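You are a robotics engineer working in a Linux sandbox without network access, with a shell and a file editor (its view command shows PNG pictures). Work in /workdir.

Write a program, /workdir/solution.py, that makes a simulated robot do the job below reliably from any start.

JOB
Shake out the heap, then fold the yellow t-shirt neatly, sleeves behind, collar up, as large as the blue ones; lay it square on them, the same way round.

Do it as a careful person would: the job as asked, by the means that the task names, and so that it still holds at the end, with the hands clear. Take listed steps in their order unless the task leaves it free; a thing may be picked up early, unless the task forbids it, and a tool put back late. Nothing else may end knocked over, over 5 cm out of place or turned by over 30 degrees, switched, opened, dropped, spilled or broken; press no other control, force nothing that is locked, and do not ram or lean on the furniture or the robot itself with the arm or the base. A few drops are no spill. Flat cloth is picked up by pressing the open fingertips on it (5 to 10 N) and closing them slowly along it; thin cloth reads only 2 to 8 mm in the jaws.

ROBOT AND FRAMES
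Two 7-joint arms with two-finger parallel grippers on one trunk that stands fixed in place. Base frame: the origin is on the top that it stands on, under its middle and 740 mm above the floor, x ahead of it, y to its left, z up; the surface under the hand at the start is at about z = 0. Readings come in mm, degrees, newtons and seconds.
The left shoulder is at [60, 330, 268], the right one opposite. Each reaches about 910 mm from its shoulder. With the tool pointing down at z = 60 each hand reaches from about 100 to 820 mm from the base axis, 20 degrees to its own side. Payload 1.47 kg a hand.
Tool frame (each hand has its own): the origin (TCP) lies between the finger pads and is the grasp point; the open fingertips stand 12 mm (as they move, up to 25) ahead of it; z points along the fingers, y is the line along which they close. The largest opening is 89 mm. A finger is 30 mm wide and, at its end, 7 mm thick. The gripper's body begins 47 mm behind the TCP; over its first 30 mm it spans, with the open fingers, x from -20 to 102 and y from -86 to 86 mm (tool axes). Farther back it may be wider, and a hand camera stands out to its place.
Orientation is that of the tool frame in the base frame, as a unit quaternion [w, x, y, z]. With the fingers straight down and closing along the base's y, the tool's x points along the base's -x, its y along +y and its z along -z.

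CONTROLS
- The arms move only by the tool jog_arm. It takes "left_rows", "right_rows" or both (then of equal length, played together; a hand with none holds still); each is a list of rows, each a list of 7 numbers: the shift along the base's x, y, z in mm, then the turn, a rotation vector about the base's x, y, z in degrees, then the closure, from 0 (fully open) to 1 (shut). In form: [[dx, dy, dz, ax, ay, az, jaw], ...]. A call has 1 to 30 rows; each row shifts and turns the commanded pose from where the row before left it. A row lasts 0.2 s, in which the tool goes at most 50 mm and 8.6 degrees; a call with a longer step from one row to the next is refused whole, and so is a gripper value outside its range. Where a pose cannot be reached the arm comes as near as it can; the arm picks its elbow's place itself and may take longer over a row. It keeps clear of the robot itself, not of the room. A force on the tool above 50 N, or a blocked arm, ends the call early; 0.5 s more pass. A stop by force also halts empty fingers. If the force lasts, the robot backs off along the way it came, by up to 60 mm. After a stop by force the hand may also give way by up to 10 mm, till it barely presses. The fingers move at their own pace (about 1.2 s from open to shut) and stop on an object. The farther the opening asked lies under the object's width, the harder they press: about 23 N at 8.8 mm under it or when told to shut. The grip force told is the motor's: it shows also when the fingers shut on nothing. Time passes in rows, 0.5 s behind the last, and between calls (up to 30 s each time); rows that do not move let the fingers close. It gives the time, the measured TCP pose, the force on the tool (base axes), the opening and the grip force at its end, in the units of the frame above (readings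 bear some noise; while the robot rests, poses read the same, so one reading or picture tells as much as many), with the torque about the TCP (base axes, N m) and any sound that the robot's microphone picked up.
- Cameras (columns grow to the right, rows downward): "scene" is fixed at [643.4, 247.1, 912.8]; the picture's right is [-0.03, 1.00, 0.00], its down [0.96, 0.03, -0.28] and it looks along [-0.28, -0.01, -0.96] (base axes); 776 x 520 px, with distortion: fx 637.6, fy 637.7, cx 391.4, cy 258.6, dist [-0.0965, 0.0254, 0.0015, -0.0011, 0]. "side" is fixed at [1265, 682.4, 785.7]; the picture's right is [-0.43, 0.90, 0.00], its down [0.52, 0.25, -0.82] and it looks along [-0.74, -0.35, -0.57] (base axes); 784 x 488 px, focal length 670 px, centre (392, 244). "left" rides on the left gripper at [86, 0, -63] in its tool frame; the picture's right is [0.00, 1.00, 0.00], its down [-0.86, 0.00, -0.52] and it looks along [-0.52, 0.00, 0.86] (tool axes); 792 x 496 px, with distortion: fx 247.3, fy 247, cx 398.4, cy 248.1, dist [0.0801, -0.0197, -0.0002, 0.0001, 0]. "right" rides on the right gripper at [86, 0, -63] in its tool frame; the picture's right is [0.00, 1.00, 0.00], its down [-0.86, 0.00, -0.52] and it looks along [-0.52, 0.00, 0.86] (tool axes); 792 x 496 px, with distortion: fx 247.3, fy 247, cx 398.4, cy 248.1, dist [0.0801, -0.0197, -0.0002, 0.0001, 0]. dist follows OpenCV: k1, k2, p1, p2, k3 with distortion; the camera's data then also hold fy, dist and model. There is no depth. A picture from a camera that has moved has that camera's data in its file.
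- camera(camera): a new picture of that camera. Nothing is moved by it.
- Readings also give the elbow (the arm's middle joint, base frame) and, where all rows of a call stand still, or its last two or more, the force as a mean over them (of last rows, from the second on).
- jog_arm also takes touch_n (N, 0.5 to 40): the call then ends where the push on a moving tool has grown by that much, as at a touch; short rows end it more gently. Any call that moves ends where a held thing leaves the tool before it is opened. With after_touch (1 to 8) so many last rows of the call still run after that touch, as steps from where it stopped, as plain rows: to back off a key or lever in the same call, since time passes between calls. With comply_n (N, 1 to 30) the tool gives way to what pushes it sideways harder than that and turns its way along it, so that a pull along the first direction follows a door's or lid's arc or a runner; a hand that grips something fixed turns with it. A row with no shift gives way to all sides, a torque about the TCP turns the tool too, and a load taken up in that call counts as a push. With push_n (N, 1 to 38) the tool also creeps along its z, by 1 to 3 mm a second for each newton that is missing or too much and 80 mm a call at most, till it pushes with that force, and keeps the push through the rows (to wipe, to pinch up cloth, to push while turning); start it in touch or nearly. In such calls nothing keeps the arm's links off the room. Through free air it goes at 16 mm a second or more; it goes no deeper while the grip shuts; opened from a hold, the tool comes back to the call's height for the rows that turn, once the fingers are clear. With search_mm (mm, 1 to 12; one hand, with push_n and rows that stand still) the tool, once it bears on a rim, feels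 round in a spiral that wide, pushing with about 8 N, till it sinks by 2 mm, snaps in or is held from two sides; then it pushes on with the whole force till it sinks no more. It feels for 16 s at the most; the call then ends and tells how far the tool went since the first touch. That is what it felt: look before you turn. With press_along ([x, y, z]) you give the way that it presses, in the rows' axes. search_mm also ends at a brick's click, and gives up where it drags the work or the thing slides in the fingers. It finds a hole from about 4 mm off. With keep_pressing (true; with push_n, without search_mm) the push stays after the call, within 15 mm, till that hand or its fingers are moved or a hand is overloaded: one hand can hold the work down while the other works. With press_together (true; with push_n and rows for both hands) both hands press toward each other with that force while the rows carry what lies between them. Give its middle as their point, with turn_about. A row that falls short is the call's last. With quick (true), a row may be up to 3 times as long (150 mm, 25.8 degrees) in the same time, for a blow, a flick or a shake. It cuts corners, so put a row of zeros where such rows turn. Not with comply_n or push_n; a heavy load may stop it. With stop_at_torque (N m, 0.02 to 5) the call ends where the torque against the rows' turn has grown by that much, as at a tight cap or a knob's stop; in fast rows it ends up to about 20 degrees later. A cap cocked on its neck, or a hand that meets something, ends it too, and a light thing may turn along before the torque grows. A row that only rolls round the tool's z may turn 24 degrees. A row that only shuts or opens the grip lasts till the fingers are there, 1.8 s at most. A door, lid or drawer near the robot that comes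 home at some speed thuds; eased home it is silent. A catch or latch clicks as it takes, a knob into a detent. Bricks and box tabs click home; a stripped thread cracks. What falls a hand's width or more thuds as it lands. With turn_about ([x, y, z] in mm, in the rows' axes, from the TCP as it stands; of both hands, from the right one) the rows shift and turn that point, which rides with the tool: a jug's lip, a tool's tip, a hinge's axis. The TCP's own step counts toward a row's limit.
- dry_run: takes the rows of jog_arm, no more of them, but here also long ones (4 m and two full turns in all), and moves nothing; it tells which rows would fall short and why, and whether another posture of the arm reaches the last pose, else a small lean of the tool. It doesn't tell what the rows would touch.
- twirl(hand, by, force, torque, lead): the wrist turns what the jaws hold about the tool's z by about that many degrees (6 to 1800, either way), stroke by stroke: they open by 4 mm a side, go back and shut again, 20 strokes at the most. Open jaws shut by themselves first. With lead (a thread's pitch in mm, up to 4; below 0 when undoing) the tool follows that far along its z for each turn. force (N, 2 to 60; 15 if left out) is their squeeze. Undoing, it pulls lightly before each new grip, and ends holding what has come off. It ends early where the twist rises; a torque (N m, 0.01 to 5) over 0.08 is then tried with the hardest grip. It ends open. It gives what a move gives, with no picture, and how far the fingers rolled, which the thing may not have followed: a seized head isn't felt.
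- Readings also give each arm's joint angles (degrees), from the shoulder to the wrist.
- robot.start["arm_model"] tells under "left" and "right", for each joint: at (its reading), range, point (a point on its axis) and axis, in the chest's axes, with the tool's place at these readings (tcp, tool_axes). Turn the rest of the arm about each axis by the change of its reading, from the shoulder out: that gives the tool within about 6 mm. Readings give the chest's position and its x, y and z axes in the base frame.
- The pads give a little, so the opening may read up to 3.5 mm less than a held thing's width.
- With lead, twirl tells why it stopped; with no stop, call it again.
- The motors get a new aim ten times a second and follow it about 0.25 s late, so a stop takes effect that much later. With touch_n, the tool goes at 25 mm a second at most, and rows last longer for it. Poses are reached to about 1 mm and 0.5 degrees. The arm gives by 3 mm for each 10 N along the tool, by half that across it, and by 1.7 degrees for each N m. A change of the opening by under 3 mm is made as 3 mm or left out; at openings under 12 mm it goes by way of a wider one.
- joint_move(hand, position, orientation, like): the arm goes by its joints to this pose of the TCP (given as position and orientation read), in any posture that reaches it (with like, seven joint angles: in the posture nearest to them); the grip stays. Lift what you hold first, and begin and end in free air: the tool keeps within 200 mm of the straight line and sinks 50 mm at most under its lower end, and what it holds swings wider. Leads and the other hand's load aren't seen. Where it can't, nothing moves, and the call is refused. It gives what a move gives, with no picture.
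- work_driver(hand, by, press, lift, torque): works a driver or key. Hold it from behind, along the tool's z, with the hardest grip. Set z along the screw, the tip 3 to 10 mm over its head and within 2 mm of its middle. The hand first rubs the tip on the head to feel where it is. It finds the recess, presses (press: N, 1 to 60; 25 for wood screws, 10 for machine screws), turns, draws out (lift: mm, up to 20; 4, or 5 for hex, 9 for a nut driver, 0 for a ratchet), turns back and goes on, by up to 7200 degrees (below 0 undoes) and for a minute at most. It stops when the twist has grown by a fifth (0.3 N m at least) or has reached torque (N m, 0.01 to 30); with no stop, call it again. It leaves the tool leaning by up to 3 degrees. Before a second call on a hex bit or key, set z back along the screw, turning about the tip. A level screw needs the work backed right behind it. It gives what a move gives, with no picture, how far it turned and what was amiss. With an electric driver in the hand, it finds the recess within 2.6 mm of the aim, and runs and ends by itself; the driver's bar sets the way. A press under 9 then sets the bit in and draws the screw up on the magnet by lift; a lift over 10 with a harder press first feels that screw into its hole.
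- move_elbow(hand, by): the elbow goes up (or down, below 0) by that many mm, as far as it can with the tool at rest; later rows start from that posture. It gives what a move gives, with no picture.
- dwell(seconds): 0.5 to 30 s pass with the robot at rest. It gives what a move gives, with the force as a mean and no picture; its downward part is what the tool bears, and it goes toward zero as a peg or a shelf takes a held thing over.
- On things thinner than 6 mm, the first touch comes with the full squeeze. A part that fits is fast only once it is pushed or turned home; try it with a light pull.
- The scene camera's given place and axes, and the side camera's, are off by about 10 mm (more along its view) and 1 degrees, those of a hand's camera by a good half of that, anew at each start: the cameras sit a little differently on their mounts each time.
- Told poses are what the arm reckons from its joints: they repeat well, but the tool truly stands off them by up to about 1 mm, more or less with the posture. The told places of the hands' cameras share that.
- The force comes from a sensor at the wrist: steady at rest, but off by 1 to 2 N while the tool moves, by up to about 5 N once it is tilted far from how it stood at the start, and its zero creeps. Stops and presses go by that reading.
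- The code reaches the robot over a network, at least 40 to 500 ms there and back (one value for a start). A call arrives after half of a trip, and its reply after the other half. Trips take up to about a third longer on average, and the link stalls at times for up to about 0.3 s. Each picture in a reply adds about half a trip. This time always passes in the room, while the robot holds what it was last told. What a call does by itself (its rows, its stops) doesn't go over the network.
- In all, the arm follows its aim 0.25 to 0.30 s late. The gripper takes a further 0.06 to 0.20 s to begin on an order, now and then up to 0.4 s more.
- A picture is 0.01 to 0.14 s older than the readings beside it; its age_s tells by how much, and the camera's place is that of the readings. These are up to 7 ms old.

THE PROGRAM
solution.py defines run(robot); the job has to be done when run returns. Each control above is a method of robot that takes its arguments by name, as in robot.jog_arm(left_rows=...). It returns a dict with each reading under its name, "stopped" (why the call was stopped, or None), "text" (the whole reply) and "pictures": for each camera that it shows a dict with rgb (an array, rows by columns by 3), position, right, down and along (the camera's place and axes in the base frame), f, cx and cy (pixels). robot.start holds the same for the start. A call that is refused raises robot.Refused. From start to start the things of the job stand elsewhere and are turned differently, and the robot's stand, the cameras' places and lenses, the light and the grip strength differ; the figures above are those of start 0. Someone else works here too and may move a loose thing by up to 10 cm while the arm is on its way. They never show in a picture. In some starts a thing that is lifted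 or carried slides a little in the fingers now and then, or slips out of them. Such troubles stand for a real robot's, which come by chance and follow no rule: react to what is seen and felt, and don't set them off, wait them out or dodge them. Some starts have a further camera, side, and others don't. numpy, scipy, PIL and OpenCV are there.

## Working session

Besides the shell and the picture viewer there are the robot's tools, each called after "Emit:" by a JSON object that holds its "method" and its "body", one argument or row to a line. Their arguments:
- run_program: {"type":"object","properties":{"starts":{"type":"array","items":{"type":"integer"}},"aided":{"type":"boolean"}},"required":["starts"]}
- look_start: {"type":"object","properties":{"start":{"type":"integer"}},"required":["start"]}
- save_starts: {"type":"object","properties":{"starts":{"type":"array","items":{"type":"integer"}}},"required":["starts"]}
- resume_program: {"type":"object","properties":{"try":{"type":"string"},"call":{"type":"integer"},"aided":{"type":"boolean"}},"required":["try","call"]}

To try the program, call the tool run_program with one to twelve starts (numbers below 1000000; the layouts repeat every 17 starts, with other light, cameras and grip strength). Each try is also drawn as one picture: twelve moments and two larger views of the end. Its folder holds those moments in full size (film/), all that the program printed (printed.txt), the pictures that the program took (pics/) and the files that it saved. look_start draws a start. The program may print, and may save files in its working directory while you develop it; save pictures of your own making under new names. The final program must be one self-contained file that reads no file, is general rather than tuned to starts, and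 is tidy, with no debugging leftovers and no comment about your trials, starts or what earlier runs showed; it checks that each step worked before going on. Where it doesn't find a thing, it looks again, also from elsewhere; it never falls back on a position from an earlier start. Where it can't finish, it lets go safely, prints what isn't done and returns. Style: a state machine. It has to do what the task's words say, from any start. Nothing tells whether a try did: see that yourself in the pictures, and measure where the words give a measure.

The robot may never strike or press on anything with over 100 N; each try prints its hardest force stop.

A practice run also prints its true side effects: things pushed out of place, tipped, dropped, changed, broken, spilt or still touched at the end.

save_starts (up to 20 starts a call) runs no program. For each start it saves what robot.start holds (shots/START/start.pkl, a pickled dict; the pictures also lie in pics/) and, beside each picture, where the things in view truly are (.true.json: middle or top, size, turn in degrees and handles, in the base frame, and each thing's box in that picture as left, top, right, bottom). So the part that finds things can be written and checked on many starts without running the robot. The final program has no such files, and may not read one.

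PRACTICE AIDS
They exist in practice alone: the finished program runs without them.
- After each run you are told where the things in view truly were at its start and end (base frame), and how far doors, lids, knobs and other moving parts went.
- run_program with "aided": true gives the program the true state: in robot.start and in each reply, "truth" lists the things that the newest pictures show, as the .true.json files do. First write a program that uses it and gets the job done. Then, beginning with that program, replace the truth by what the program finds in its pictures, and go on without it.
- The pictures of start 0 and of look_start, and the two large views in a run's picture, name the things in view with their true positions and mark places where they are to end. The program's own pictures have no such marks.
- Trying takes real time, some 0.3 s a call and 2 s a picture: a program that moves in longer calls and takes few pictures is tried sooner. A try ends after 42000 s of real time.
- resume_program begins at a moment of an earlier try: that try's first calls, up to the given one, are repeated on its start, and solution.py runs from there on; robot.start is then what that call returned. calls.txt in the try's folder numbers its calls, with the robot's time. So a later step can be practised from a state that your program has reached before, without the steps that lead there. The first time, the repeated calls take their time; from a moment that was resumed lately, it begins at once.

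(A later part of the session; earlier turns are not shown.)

```bash
cd /workdir; export OPENBLAS_NUM_THREADS=1; cut -c1-230 runs/024_start3/printed.txt | sed -n 14,50p; python dev/sheet.py 3 520 'runs/024_start3/c0*.jpg'; for i in 0 14 4; do echo == $i; grep -a -i -E "Traceback|Error|TROUBLE|done$|Not done|MOCK" /tmp/mock_$i.txt | cut -c1-200 | head -12; done
```

```text
10 joint_move right  | think 0.4 real 5/99 t 525.6(+2.5)  l[-207, 211, 301] w88.7 f1 r[439, -44, 279] w88.3 f1 dq 2
11 camera right  | think 0.0 real 2/101 t 525.6(+0.0) 
12 camera left  | think 0.0 real 2/103 t 525.6(+0.0) 
13 camera scene  | think 0.0 real 2/105 t 525.6(+0.0) 
  PACKET at [671.7 404.9] turn -3.1 size [203.8 226.3] want [213.2 240.5] misfit 673 {'size': 0.71, 'sticking out': 0.34, 'corners': 0.24, 'collar': 0.31} own [486.2  -2.2] 38.4 pile [-261.9  233.4] 41.4 clock 93
    TRUE {'centre': [479.0, -10.0, 15.0], 'size': None, 'yaw': None, 'top_z': 39.0, 'neck': [562.0, 54.0, 6.0], 'corners': [[640.0, -4.0, 7.0], [514.0, 152.0, 12.0], [334.0, -1.0, 13.0], [458.0, -150.0, 6.0]]} BLUE [-262.0, 231.0,
  TAKE 14 keys strain 1.0 cost 10 l[513, 125, 15]>[-249, 315, 65] lean 17 r[610, -1, 17]>[-145, 227, 70] lean 28
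14 joint_move left  | think 8.3 real 27/140 t 536.2(+10.6)  l[13, 196, 158] w88.7 f1 r[439, -44, 279] w88.3 f0 dq 0
15 joint_move left  | think 0.0 real 6/145 t 538.0(+1.8)  l[178, 224, 236] w88.7 f1 r[439, -44, 279] w88.3 f1 dq 1
16 joint_move left  | think 0.0 real 7/152 t 540.3(+2.3)  l[504, 126, 144] w88.7 f0 r[439, -44, 279] w88.3 f1 dq 2
17 joint_move right  | think 0.0 real 8/160 t 542.5(+2.2)  l[504, 126, 144] w88.7 f0 r[771, -203, 316] w88.3 f1 dq 0
18 joint_move right  | think 0.0 real 6/166 t 544.8(+2.3)  l[504, 126, 144] w88.7 f0 r[615, -13, 144] w88.3 f0 dq 1
  DRY every row is in reach
19 camera left  | think 0.0 real 2/169 t 544.8(+0.0) 
  AIM left [-7.5  1.5] 0s
20 camera right  | think 0.2 real 2/172 t 544.8(+0.0) 
  AIM right [3.  4.5] 0s
21 jog_arm 4  | think 0.4 real 15/187 t 547.5(+2.7)  l[498, 127, 41] w56.0 f0 r[616, -7, 42] w56.4 f0
22 jog_arm 4 push | think 0.0 real 62/250 t 549.6(+2.1)  l[503, 107, 36] w14.8 f1 r[595, -10, 36] w12.7 f1
  PINCH l w14.8 z12 r w12.7 z14 0s
23 camera left  | think 0.0 real 6/256 t 549.6(+0.0) 
24 jog_arm 25  | think 0.0 real 180/436 t 555.5(+5.9)  l[-394, 153, 288] w6.5 f2 r[-269, 65, 282] w5.5 f2
25 jog_arm 9  | think 0.0 real 74/511 t 557.9(+2.4)  l[-258, 320, 88] w6.5 f1 r[-126, 223, 88] w4.8 f1
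26 camera side  | think 0.0 real 6/516 t 557.9(+0.0) 
27 jog_arm 7  | think 0.0 real 57/573 t 560.3(+2.4)  l[-259, 359, 192] w88.7 f1 r[-86, 222, 192] w88.7 f0
checking the folded shirt
28 joint_move left  | think 0.2 real 6/579 t 561.9(+1.6)  l[-260, 354, 191] w88.7 f0 r[-86, 222, 192] w88.7 f0 dq 0
29 joint_move left  | think 0.0 real 4/582 t 563.2(+1.3)  l[-186, 427, 222] w88.7 f1 r[-86, 222, 192] w88.7 f0 dq 2
30 joint_move left  | think 0.0 real 4/586 t 564.8(+1.6)  l[-206, 211, 301] w88.7 f0 r[-86, 222, 192] w88.7 f0 dq 3
31 joint_move right  | think 0.0 real 4/590 t 566.2(+1.4)  l[-206, 211, 301] w88.7 f1 r[210, 136, 301] w88.7 f1 dq 0
32 joint_move right  | think 0.0 real 4/595 t 567.7(+1.5)  l[-206, 211, 301] w88.7 f1 r[314, -36, 244] w88.7 f0 dq 2
33 camera left  | think 0.0 real 2/597 t 567.7(+0.0) 
34 camera right  | think 0.0 real 2/599 t 567.7(+0.0) 
35 camera scene  | think 0.0 real 2/601 t 567.7(+0.0) 
  PACKET at [ 25.2 -16.3] turn 5.7 size [216.8 226.5] want [213.2 240.5] misfit 38 {'size': 0.7, 'sticking out': 0.38, 'corners': 0.39, 'collar': 0.36} own [-253.6  208.4] 49.5 pile [-259.3  237.9] 43.9 clock 589
    TRUE {'centre': [-260.0, 204.0, 56.0], 'size': None, 'yaw': None, 'top_z': 82.0, 'neck': [-189.0, 286.0, 53.0], 'corners': [[-255.0, 65.0, 53.0], [-111.0, 242.0, 51.0], [-244.0, 358.0, 52.0], [-405.0, 190.0, 56.0]]} BLUE [-257
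bringing the folded shirt onto the pile
== 0
=== MOCK 0
   MOCK clearance -12 jm {'left': (-12, 13, -12, [313.0, 442.0, 337.0]), 'right': (167, 4, 167, [390.0, 29.0, 308.0])}
   MOCK clearance 9 jm {'left': (168, 10, 168, [468.0, 43.0, 204.0]), 'right': (154, 4, 154, [163.0, 296.0, 133.0])}
Not done: the yellow shirt does not lie folded on the pile. Stopped while bringing the folded shirt onto the pile: the shirt has been handled 9 times.
== 14
=== MOCK 14
   MOCK clearance 7 jm {'left': (180, 5, 180, [582.0, -141.0, 129.0]), 'right': (52, 12, 52, [528.0, -311.0, 260.0])}
   MOCK clearance 6 jm {'left': (87, 19, 87, [378.0, -250.0, 412.0]), 'right': (141, 11, 141, [764.0, -440.0, 115.0])}
Not done: the yellow shirt does not lie folded on the pile. Stopped while shaking the shirt out: the shirt has been handled 9 times.
== 4
=== MOCK 4
  TROUBLE NoWay('the arms cannot fold the shirt in half where it lies')
Not done: the yellow shirt does not lie folded on the pile. Stopped while bringing the folded shirt onto the pile: the shirt has been handled 9 times.
```

View /tmp/m.jpg

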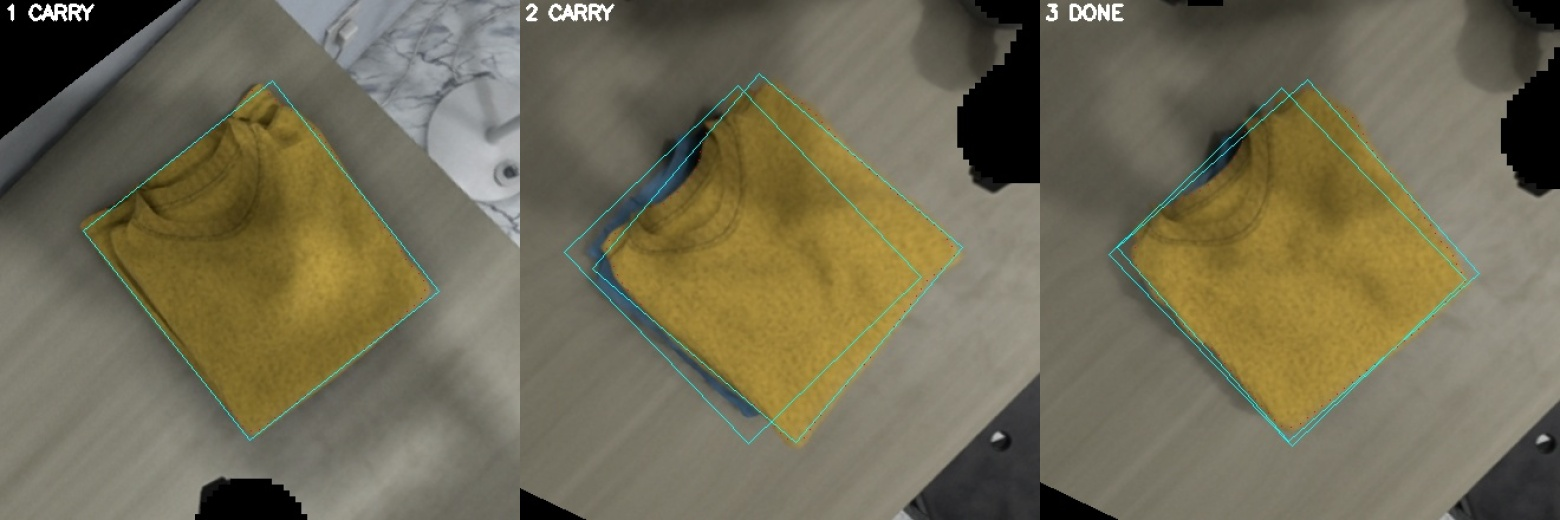

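View /workdir/runs/024_start3/film.png

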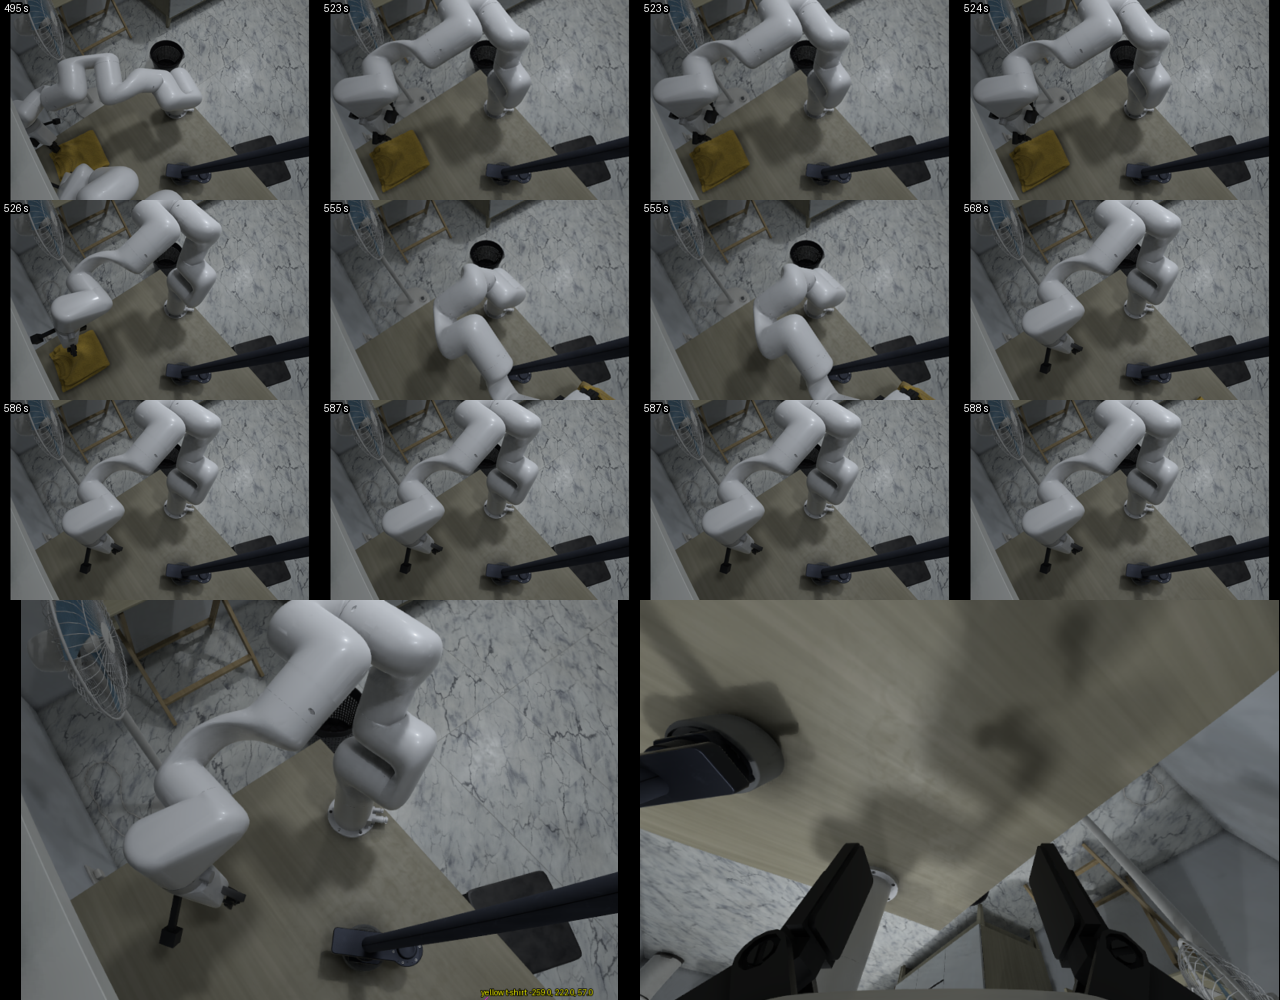

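```bash
cd /workdir; export OPENBLAS_NUM_THREADS=1; ls shots/15/pics; python dev/z.py 2 780 ../shots/15/pics/000_scene.png ../shots/15/pics/000_left.png ../shots/15/pics/000_right.png $(ls shots/15/pics/000_side.png 2>/dev/null | sed 's#^#../#'); cat shots/15/pics/*.true.json | cut -c1-700; grep -a -v -E "^[0-9]+ " /tmp/mock_14.txt | cut -c1-220 | head -50
```

```text
000_left.json
000_left.png
000_left.true.json
000_right.json
000_right.png
000_right.true.json
000_scene.json
000_scene.png
000_scene.true.json
000_side.json
000_side.png
000_side.true.json
{"time_s": 0.0, "things": [{"name": "yellow t-shirt", "centre": [197.0, -35.0, 35.0], "corners": [[283.0, 39.0, 10.0], [181.0, 87.0, 4.0], [104.0, -54.0, 10.0], [204.0, -164.0, 3.0]], "top_z": 129.0, "own_corners": [[239.0, -104.0, 2.0], [177.0, -51.0, 1.0], [267.0, 36.0, 1.0], [172.0, -127.0, 3.0]], "lies_open": 0.18, "neck": [185.0, 70.0, 2.0], "box": [78, -10, 276, 50]}]}{"time_s": 0.0, "things": [{"name": "yellow t-shirt", "centre": [197.0, -35.0, 35.0], "corners": [[283.0, 39.0, 10.0], [181.0, 87.0, 4.0], [104.0, -54.0, 10.0], [204.0, -164.0, 3.0]], "top_z": 129.0, "own_corners": [[239.0, -104.0, 2.0], [177.0, -51.0, 1.0], [267.0, 36.0, 1.0], [172.0, -127.0, 3.0]], "lies_open": 0.18, "n
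=== MOCK 14
room 135.0 309 432
finding the pile of blue shirts
  REHEARSE [277, -476] 36 folding -31.6 3s
  PILE [ 491.7 -325.2    0. ] 212.0 [207.1 230. ] 
seeing how the yellow shirt lies
  SEE 1 area 123992 open 0 flat 0 face 0 [ 4.5 -0.   0.9  0.4  2.6] ([311, -464], 35)  clock 15
shaking the shirt out
  HOLD HH sure 0.80  spot [235, -391] 12 side -1 keep 0 lift 1 strain 0.2 cost 6 l[248, -327, 10]>[217, -234, 16] lean 13 r[412, -565, 9]>[283, -542, 13] lean 10 4s
  AIM left [ 4.5 10.5] 1s
  AIM right [-3.  6.] 1s
  PINCH l w3.5 z4 r w3.5 z3 0s
  STRETCH span 346 0s
seeing how the yellow shirt lies
  SEE 2 area 143308 open 1 flat 0 face 1 [ 1.6 -0.2  1.2  0.6  1.5] ([226, -382], 8)  clock 28
shaking the shirt out
  HOLD HH sure 1.00  spot [278, -433] 24 side -1 keep -1 lift 1 strain 3.2 cost 15 l[225, -232, 5]>[227, -283, 12] lean 9 r[269, -513, 9]>[355, -571, 10] lean 22 9s
  AIM left [ 6. -6.] 1s
  AIM right [9. 3.] 1s
  PINCH l w3.5 z3 r w3.5 z5 0s
  STRETCH span 339 1s
seeing how the yellow shirt lies
  SEE 3 area 146900 open 1 flat 0 face 1 [2.1 0.2 1.2 0.4 1.3] ([277, -437], 24)  clock 50
shaking the shirt out
  HOLD HH sure 1.00  spot [278, -433] 24 side -1 keep -1 lift 1 strain 0.4 cost 6 l[239, -288, 6]>[227, -283, 10] lean 11 r[348, -560, 5]>[355, -571, 9] lean 7 6s
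  AIM left [ 7.5 -4.5] 1s
  AIM right [-1.5 10.5] 1s
  PINCH l w3.5 z4 r w3.5 z7 0s
  STRETCH span 330 1s
seeing how the yellow shirt lies
  SEE 4 area 145984 open 1 flat 0 face 1 [ 1.9 -0.   1.   0.4  1.3] ([274, -428], 21)  clock 69
shaking the shirt out
  HOLD HH sure 1.00  spot [278, -433] 24 side -1 keep -1 lift 1 strain 0.6 cost 6 l[239, -289, 6]>[227, -283, 10] lean 11 r[344, -560, 5]>[355, -571, 9] lean 7 4s
  AIM left [ 6. -3.] 1s
  AIM right [-1.5 15. ] 1s
  PINCH l w3.5 z4 r w3.5 z7 0s
  STRETCH span 328 1s
seeing how the yellow shirt lies
  SEE 5 area 132132 open 0 flat 0 face 0 [3.3 0.2 1.7 1.6 2.1] ([239, -415], 5)  clock 85
shaking the shirt out
  HOLD HH sure 1.00  spot [278, -433] 24 side -1 keep -1 lift 1 strain 1.2 cost 7 l[245, -299, 6]>[227, -283, 10] lean 10 r[336, -565, 5]>[355, -571, 9] lean 8 4s
  AIM left [4.5 1.5] 1s
  AIM right [ 4.5 15. ] 1s
  PINCH l w3.5 z3 r w3.5 z7 0s
  STRETCH span 334 1s
seeing how the yellow shirt lies
  SEE 6 area 133876 open 0 flat 0 face 0 [ 2.6 -0.2  2.   1.6  2. ] ([271, -436], 14)  clock 102
shaking the shirt out
  HOLD AS sure 0.78  spot [214, -327] 0 side -1 keep 0 lift 1 strain 1.8 cost 7 l[533, -130, 7]>[229, -137, 10] lean 6 r[702, -393, 9]>[229, -517, 14] lean 13 5s
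  AIM left [-4.5  0. ] 1s
```

View /tmp/m.jpg

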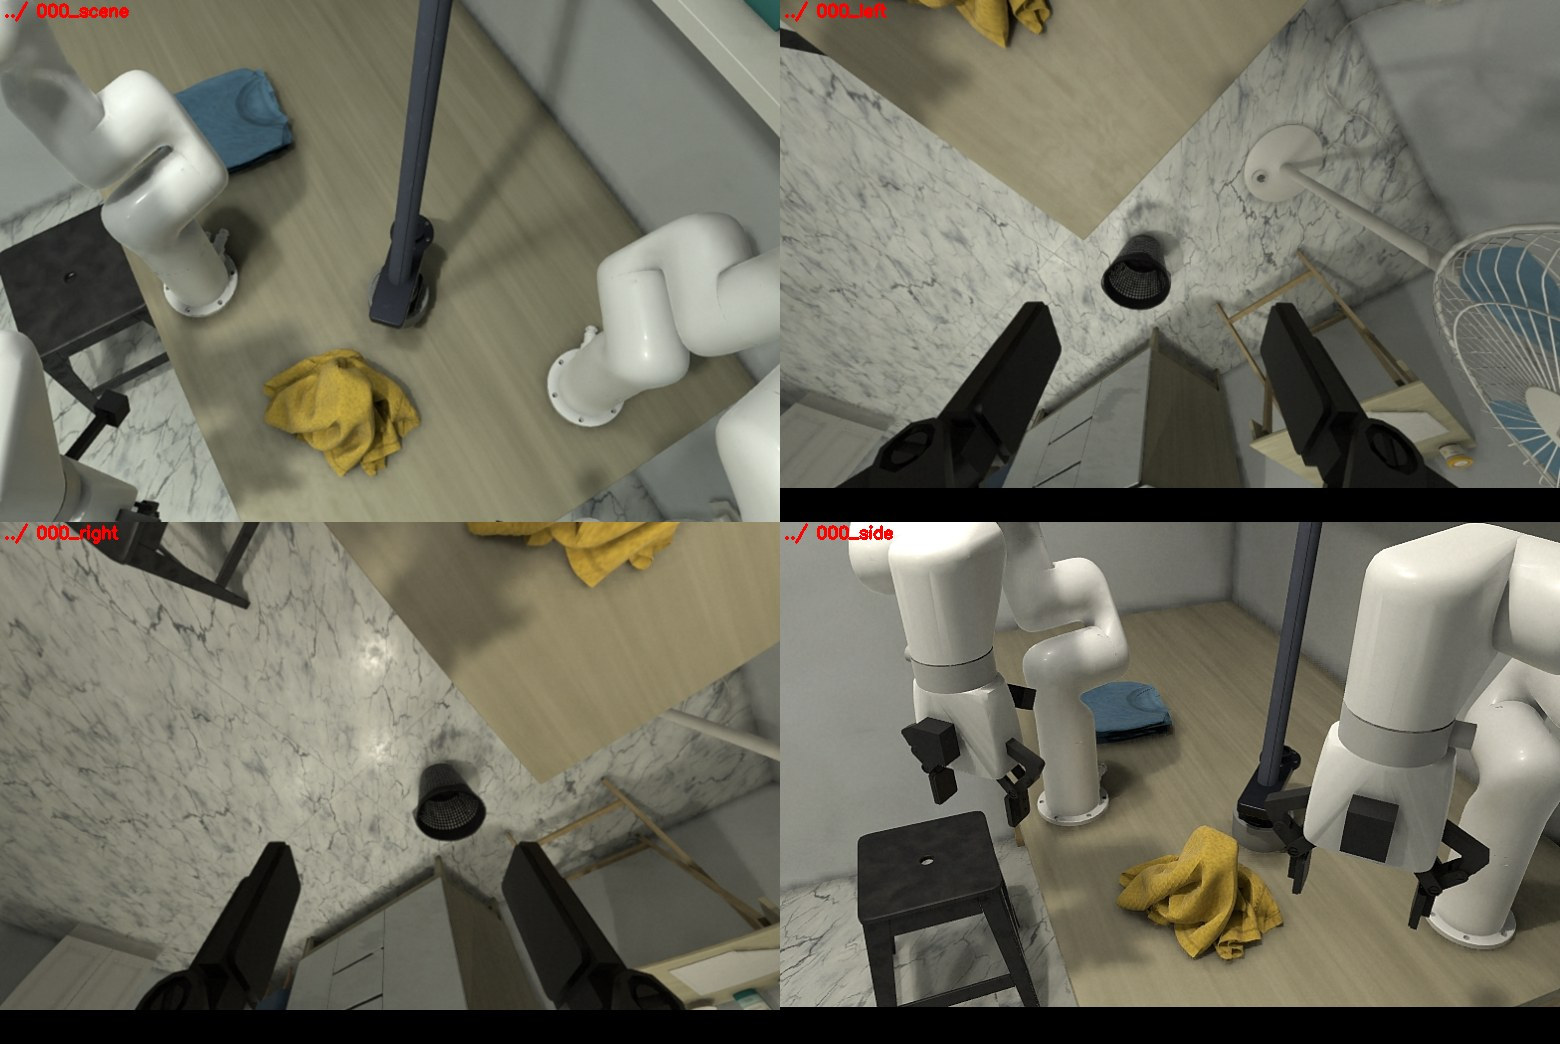

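```bash
cd /workdir; export OPENBLAS_NUM_THREADS=1; cat > /tmp/t5.py <<'E'
import sys; sys.path.insert(0,'/workdir/dev')
from spots import *
from aid import chart_picture
s=start(15); ims=[]
for cam in('scene','side'):
    v=View(s['pictures'][cam]); v.blinds=np.array([[0,0,-999,1.]]); room=Room(*ROOMS[15])
    c=Chart(np.array([-280,-380,0.]),300,[v],room,38,draped=False,step=1); c.source[:]=0; im=chart_picture(c); ims.append(im)
    for x in range(-500,0,100):
        for y in range(-600,-100,100): i=c.index(np.array([x,y,0.])); cv2.putText(im,f'.{x//100},{y//100}',(int(len(im)-1-i[1]),int(len(im)-1-i[0])),0,.4,(0,0,255),1)
cv2.imwrite('/tmp/m.jpg',np.hstack(ims))
E
python /tmp/t5.py; ls shots; grep -l blue shots/*/pics/*.true.json | head -30
```

```text
0
1
10
11
12
13
14
15
16
17
18
19
2
20
21
22
23
24
25
26
27
28
29
3
30
31
32
33
4
5
6
7
8
9
shots/0/pics/000_left.true.json
shots/0/pics/000_right.true.json
shots/0/pics/000_scene.true.json
shots/0/pics/000_side.true.json
shots/1/pics/000_left.true.json
shots/1/pics/000_right.true.json
shots/1/pics/000_scene.true.json
shots/1/pics/000_side.true.json
shots/11/pics/000_left.true.json
shots/11/pics/000_right.true.json
shots/11/pics/000_scene.true.json
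shots/11/pics/000_side.true.json
shots/14/pics/000_left.true.json
shots/14/pics/000_right.true.json
shots/14/pics/000_scene.true.json
shots/14/pics/000_side.true.json
shots/17/pics/000_left.true.json
shots/17/pics/000_right.true.json
shots/17/pics/000_scene.true.json
shots/17/pics/000_side.true.json
shots/18/pics/000_left.true.json
shots/18/pics/000_right.true.json
shots/18/pics/000_scene.true.json
shots/18/pics/000_side.true.json
shots/25/pics/000_left.true.json
shots/25/pics/000_right.true.json
shots/25/pics/000_scene.true.json
shots/25/pics/000_side.true.json
shots/28/pics/000_left.true.json
shots/28/pics/000_right.true.json
```

View /tmp/m.jpg

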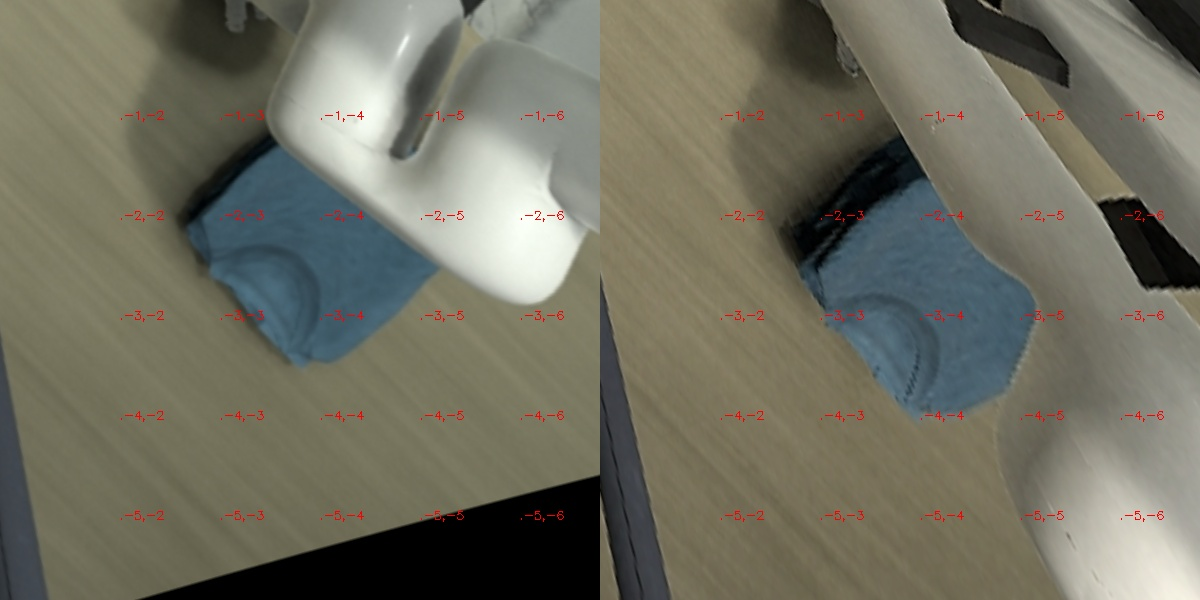

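```bash
cd /workdir; export OPENBLAS_NUM_THREADS=1; sed -i 's/15:(-250,-420,45)/15:(-213,-390,130)/' dev/spots.py
cat > /tmp/d1.py <<'E'
import sys; sys.path.insert(0,'/workdir/dev')
from spots import *
h=handler(15); room=h.room; size=np.array([213,240.]); folder,car=Folder(h,size),Carrier(h,size)
u,v,angle=np.meshgrid(np.arange(-700,room.end,15.0),np.arange(room.wall-TABLE_DEPTH,room.wall,15.0),np.arange(0,360,6.0))
F=Frame(u.reshape(-1,1)*room.axes[0]+v.reshape(-1,1)*room.axes[1],angle.ravel())
F=F[h.free(F.at([(0,20),(0,150),(0,260),(0,440)]),0,500).min(1)>10]
F=F[h.free(F.at(TRUNK[::2])).min(1)>-5]
out=pattern()[::2]; beyond=np.maximum(np.abs(out[:,0])-135,0)
gaps=h.free(F.at(out),0.7*beyond,beyond).min(1); F=F[gaps>-35]; gaps=gaps[gaps>-35]
hem=h.footing(F.at([(160,12),(-160,12)])).min(1); cost=folder.cost(F); over=h.free(F.at(out)).min(1)
print(len(gaps),flush=True)
tot=cost+(np.maximum(20-gaps,0)/10)**2+(np.maximum(25-hem,0)/8)**2; done=[]
for i in np.argsort(tot):
    f=F[i]
    if any(norm(f.at(pattern()[::8])-d).max()<45 for d in done): continue
    done.append(f.at(pattern()[::8])); t=time.time(); res=[]; folds={}
    for side in(1,-1):
        try: res.append('s%d '%side+'/'.join('%d:%.1f'%(len(c.hands),c.strain) for c in folder.side(drawn(f.at(pattern(folds))),f,side,106,bool(folds))))
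        except NoWay: res.append('s%d NO'%side)
        folds[side]=106
    try: c,p=folder.half(drawn(f.at(pattern(folds))),f); res.append('half %.1f packet %s %d'%(c.strain,p.origin[:2].round(),p.angle%360))
    except NoWay: res.append('half NO')
    print(f.origin[:2].round(),f.angle,'uv',(room.axes@f.origin)[:2].round(),'tot %.0f cost %.0f gaps %.0f over %.0f hem %.0f |'%(tot[i],cost[i],gaps[i],over[i],hem[i]),' | '.join(res),'%.0fs'%(time.time()-t),flush=True)
    if len(done)>=70: break
E
(nice -n 15 python /tmp/d1.py > /tmp/d1.out 2>&1 &); cp /tmp/stub.py solution.py; cat solution.py; python dev/build.py - > /dev/null 2>&1; head -c 200 solution.py; cp solution.py data/solution_025pre.py; cp /tmp/stub.py solution.py; cat dev/build.py; sed -n 1,30p dev/lib.py
```

```text
import sys; sys.path.insert(0,'/workdir/dev')
from b1 import run
import base64
import collections
import contextlib
import functools
import itertools
import re
from enum import Enum

import cv2
import numpy as np
from scipy import ndimage as ndi
from scipy.optimize"""python dev/build.py NET [hooks file] -> solution.py"""
import sys,glob,pickle,base64,textwrap,numpy as np
sys.path.insert(0,'/workdir/dev')
def weights(name):
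    import net; P=list(pickle.load(open(f'/workdir/data/{name}.net','rb')).P); P[-1]=P[-1][:,:3]
    q=np.clip(np.round(np.arcsinh(np.concatenate([p.ravel() for p in P])*20)*24),-127,127).astype('i1'); s=base64.b85encode(q.tobytes(),pad=True).decode()
    open('/workdir/src/z_weights.py','w').write('\n\n# The weights of the network in landmarks(), a byte each.\nWEIGHTS = """\n'+'\n'.join(s[i:i+120] for i in range(0,len(s),120))+'\n"""\n')
if __name__=='__main__':
    if sys.argv[1]!='-': weights(sys.argv[1])
    s=''.join(open(f).read() for f in sorted(glob.glob('/workdir/src/[a-z]_*.py')))
    for f in sys.argv[2:]: s+='\n\n'+open(f).read()
    open('/workdir/solution.py','w').write(s); print(len(s.splitlines()),'lines')
import glob,pickle,json,sys,time
exec(compile(''.join(open(f).read() for f in sorted(glob.glob('/workdir/src/[a-z]_*.py'))),'/tmp/all_src.py','exec'))
open('/tmp/all_src.py','w').write(''.join(open(f).read() for f in sorted(glob.glob('/workdir/src/[a-z]_*.py'))))
np.set_printoptions(precision=1,suppress=True,linewidth=160)
ROOMS={**{i:(45,1019,442) for i in(0,1,8,11)},**{i:(-45,519,543) for i in(3,4,5,12,13,16)},**{i:(-45,618,542) for i in(2,6,7,10)},9:(-45,718,543),14:(135,310,440),15:(45,420,440)}
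def start(i): return pickle.load(open(f'/workdir/shots/{i}/start.pkl','rb'))
def arms_of(s): return {h:Arm(s['arm_model'][h],np.array(s['chest position']),h=='left') for h in HANDS}
def loadview(f):
    p=json.load(open(f.replace('.png','.json'))); p['rgb']=cv2.imread(f)[...,::-1].copy(); return View(p)
def recs(f):
    with open(f,'rb') as fh:
        while True:
            try: yield pickle.load(fh)
            except EOFError: return
```

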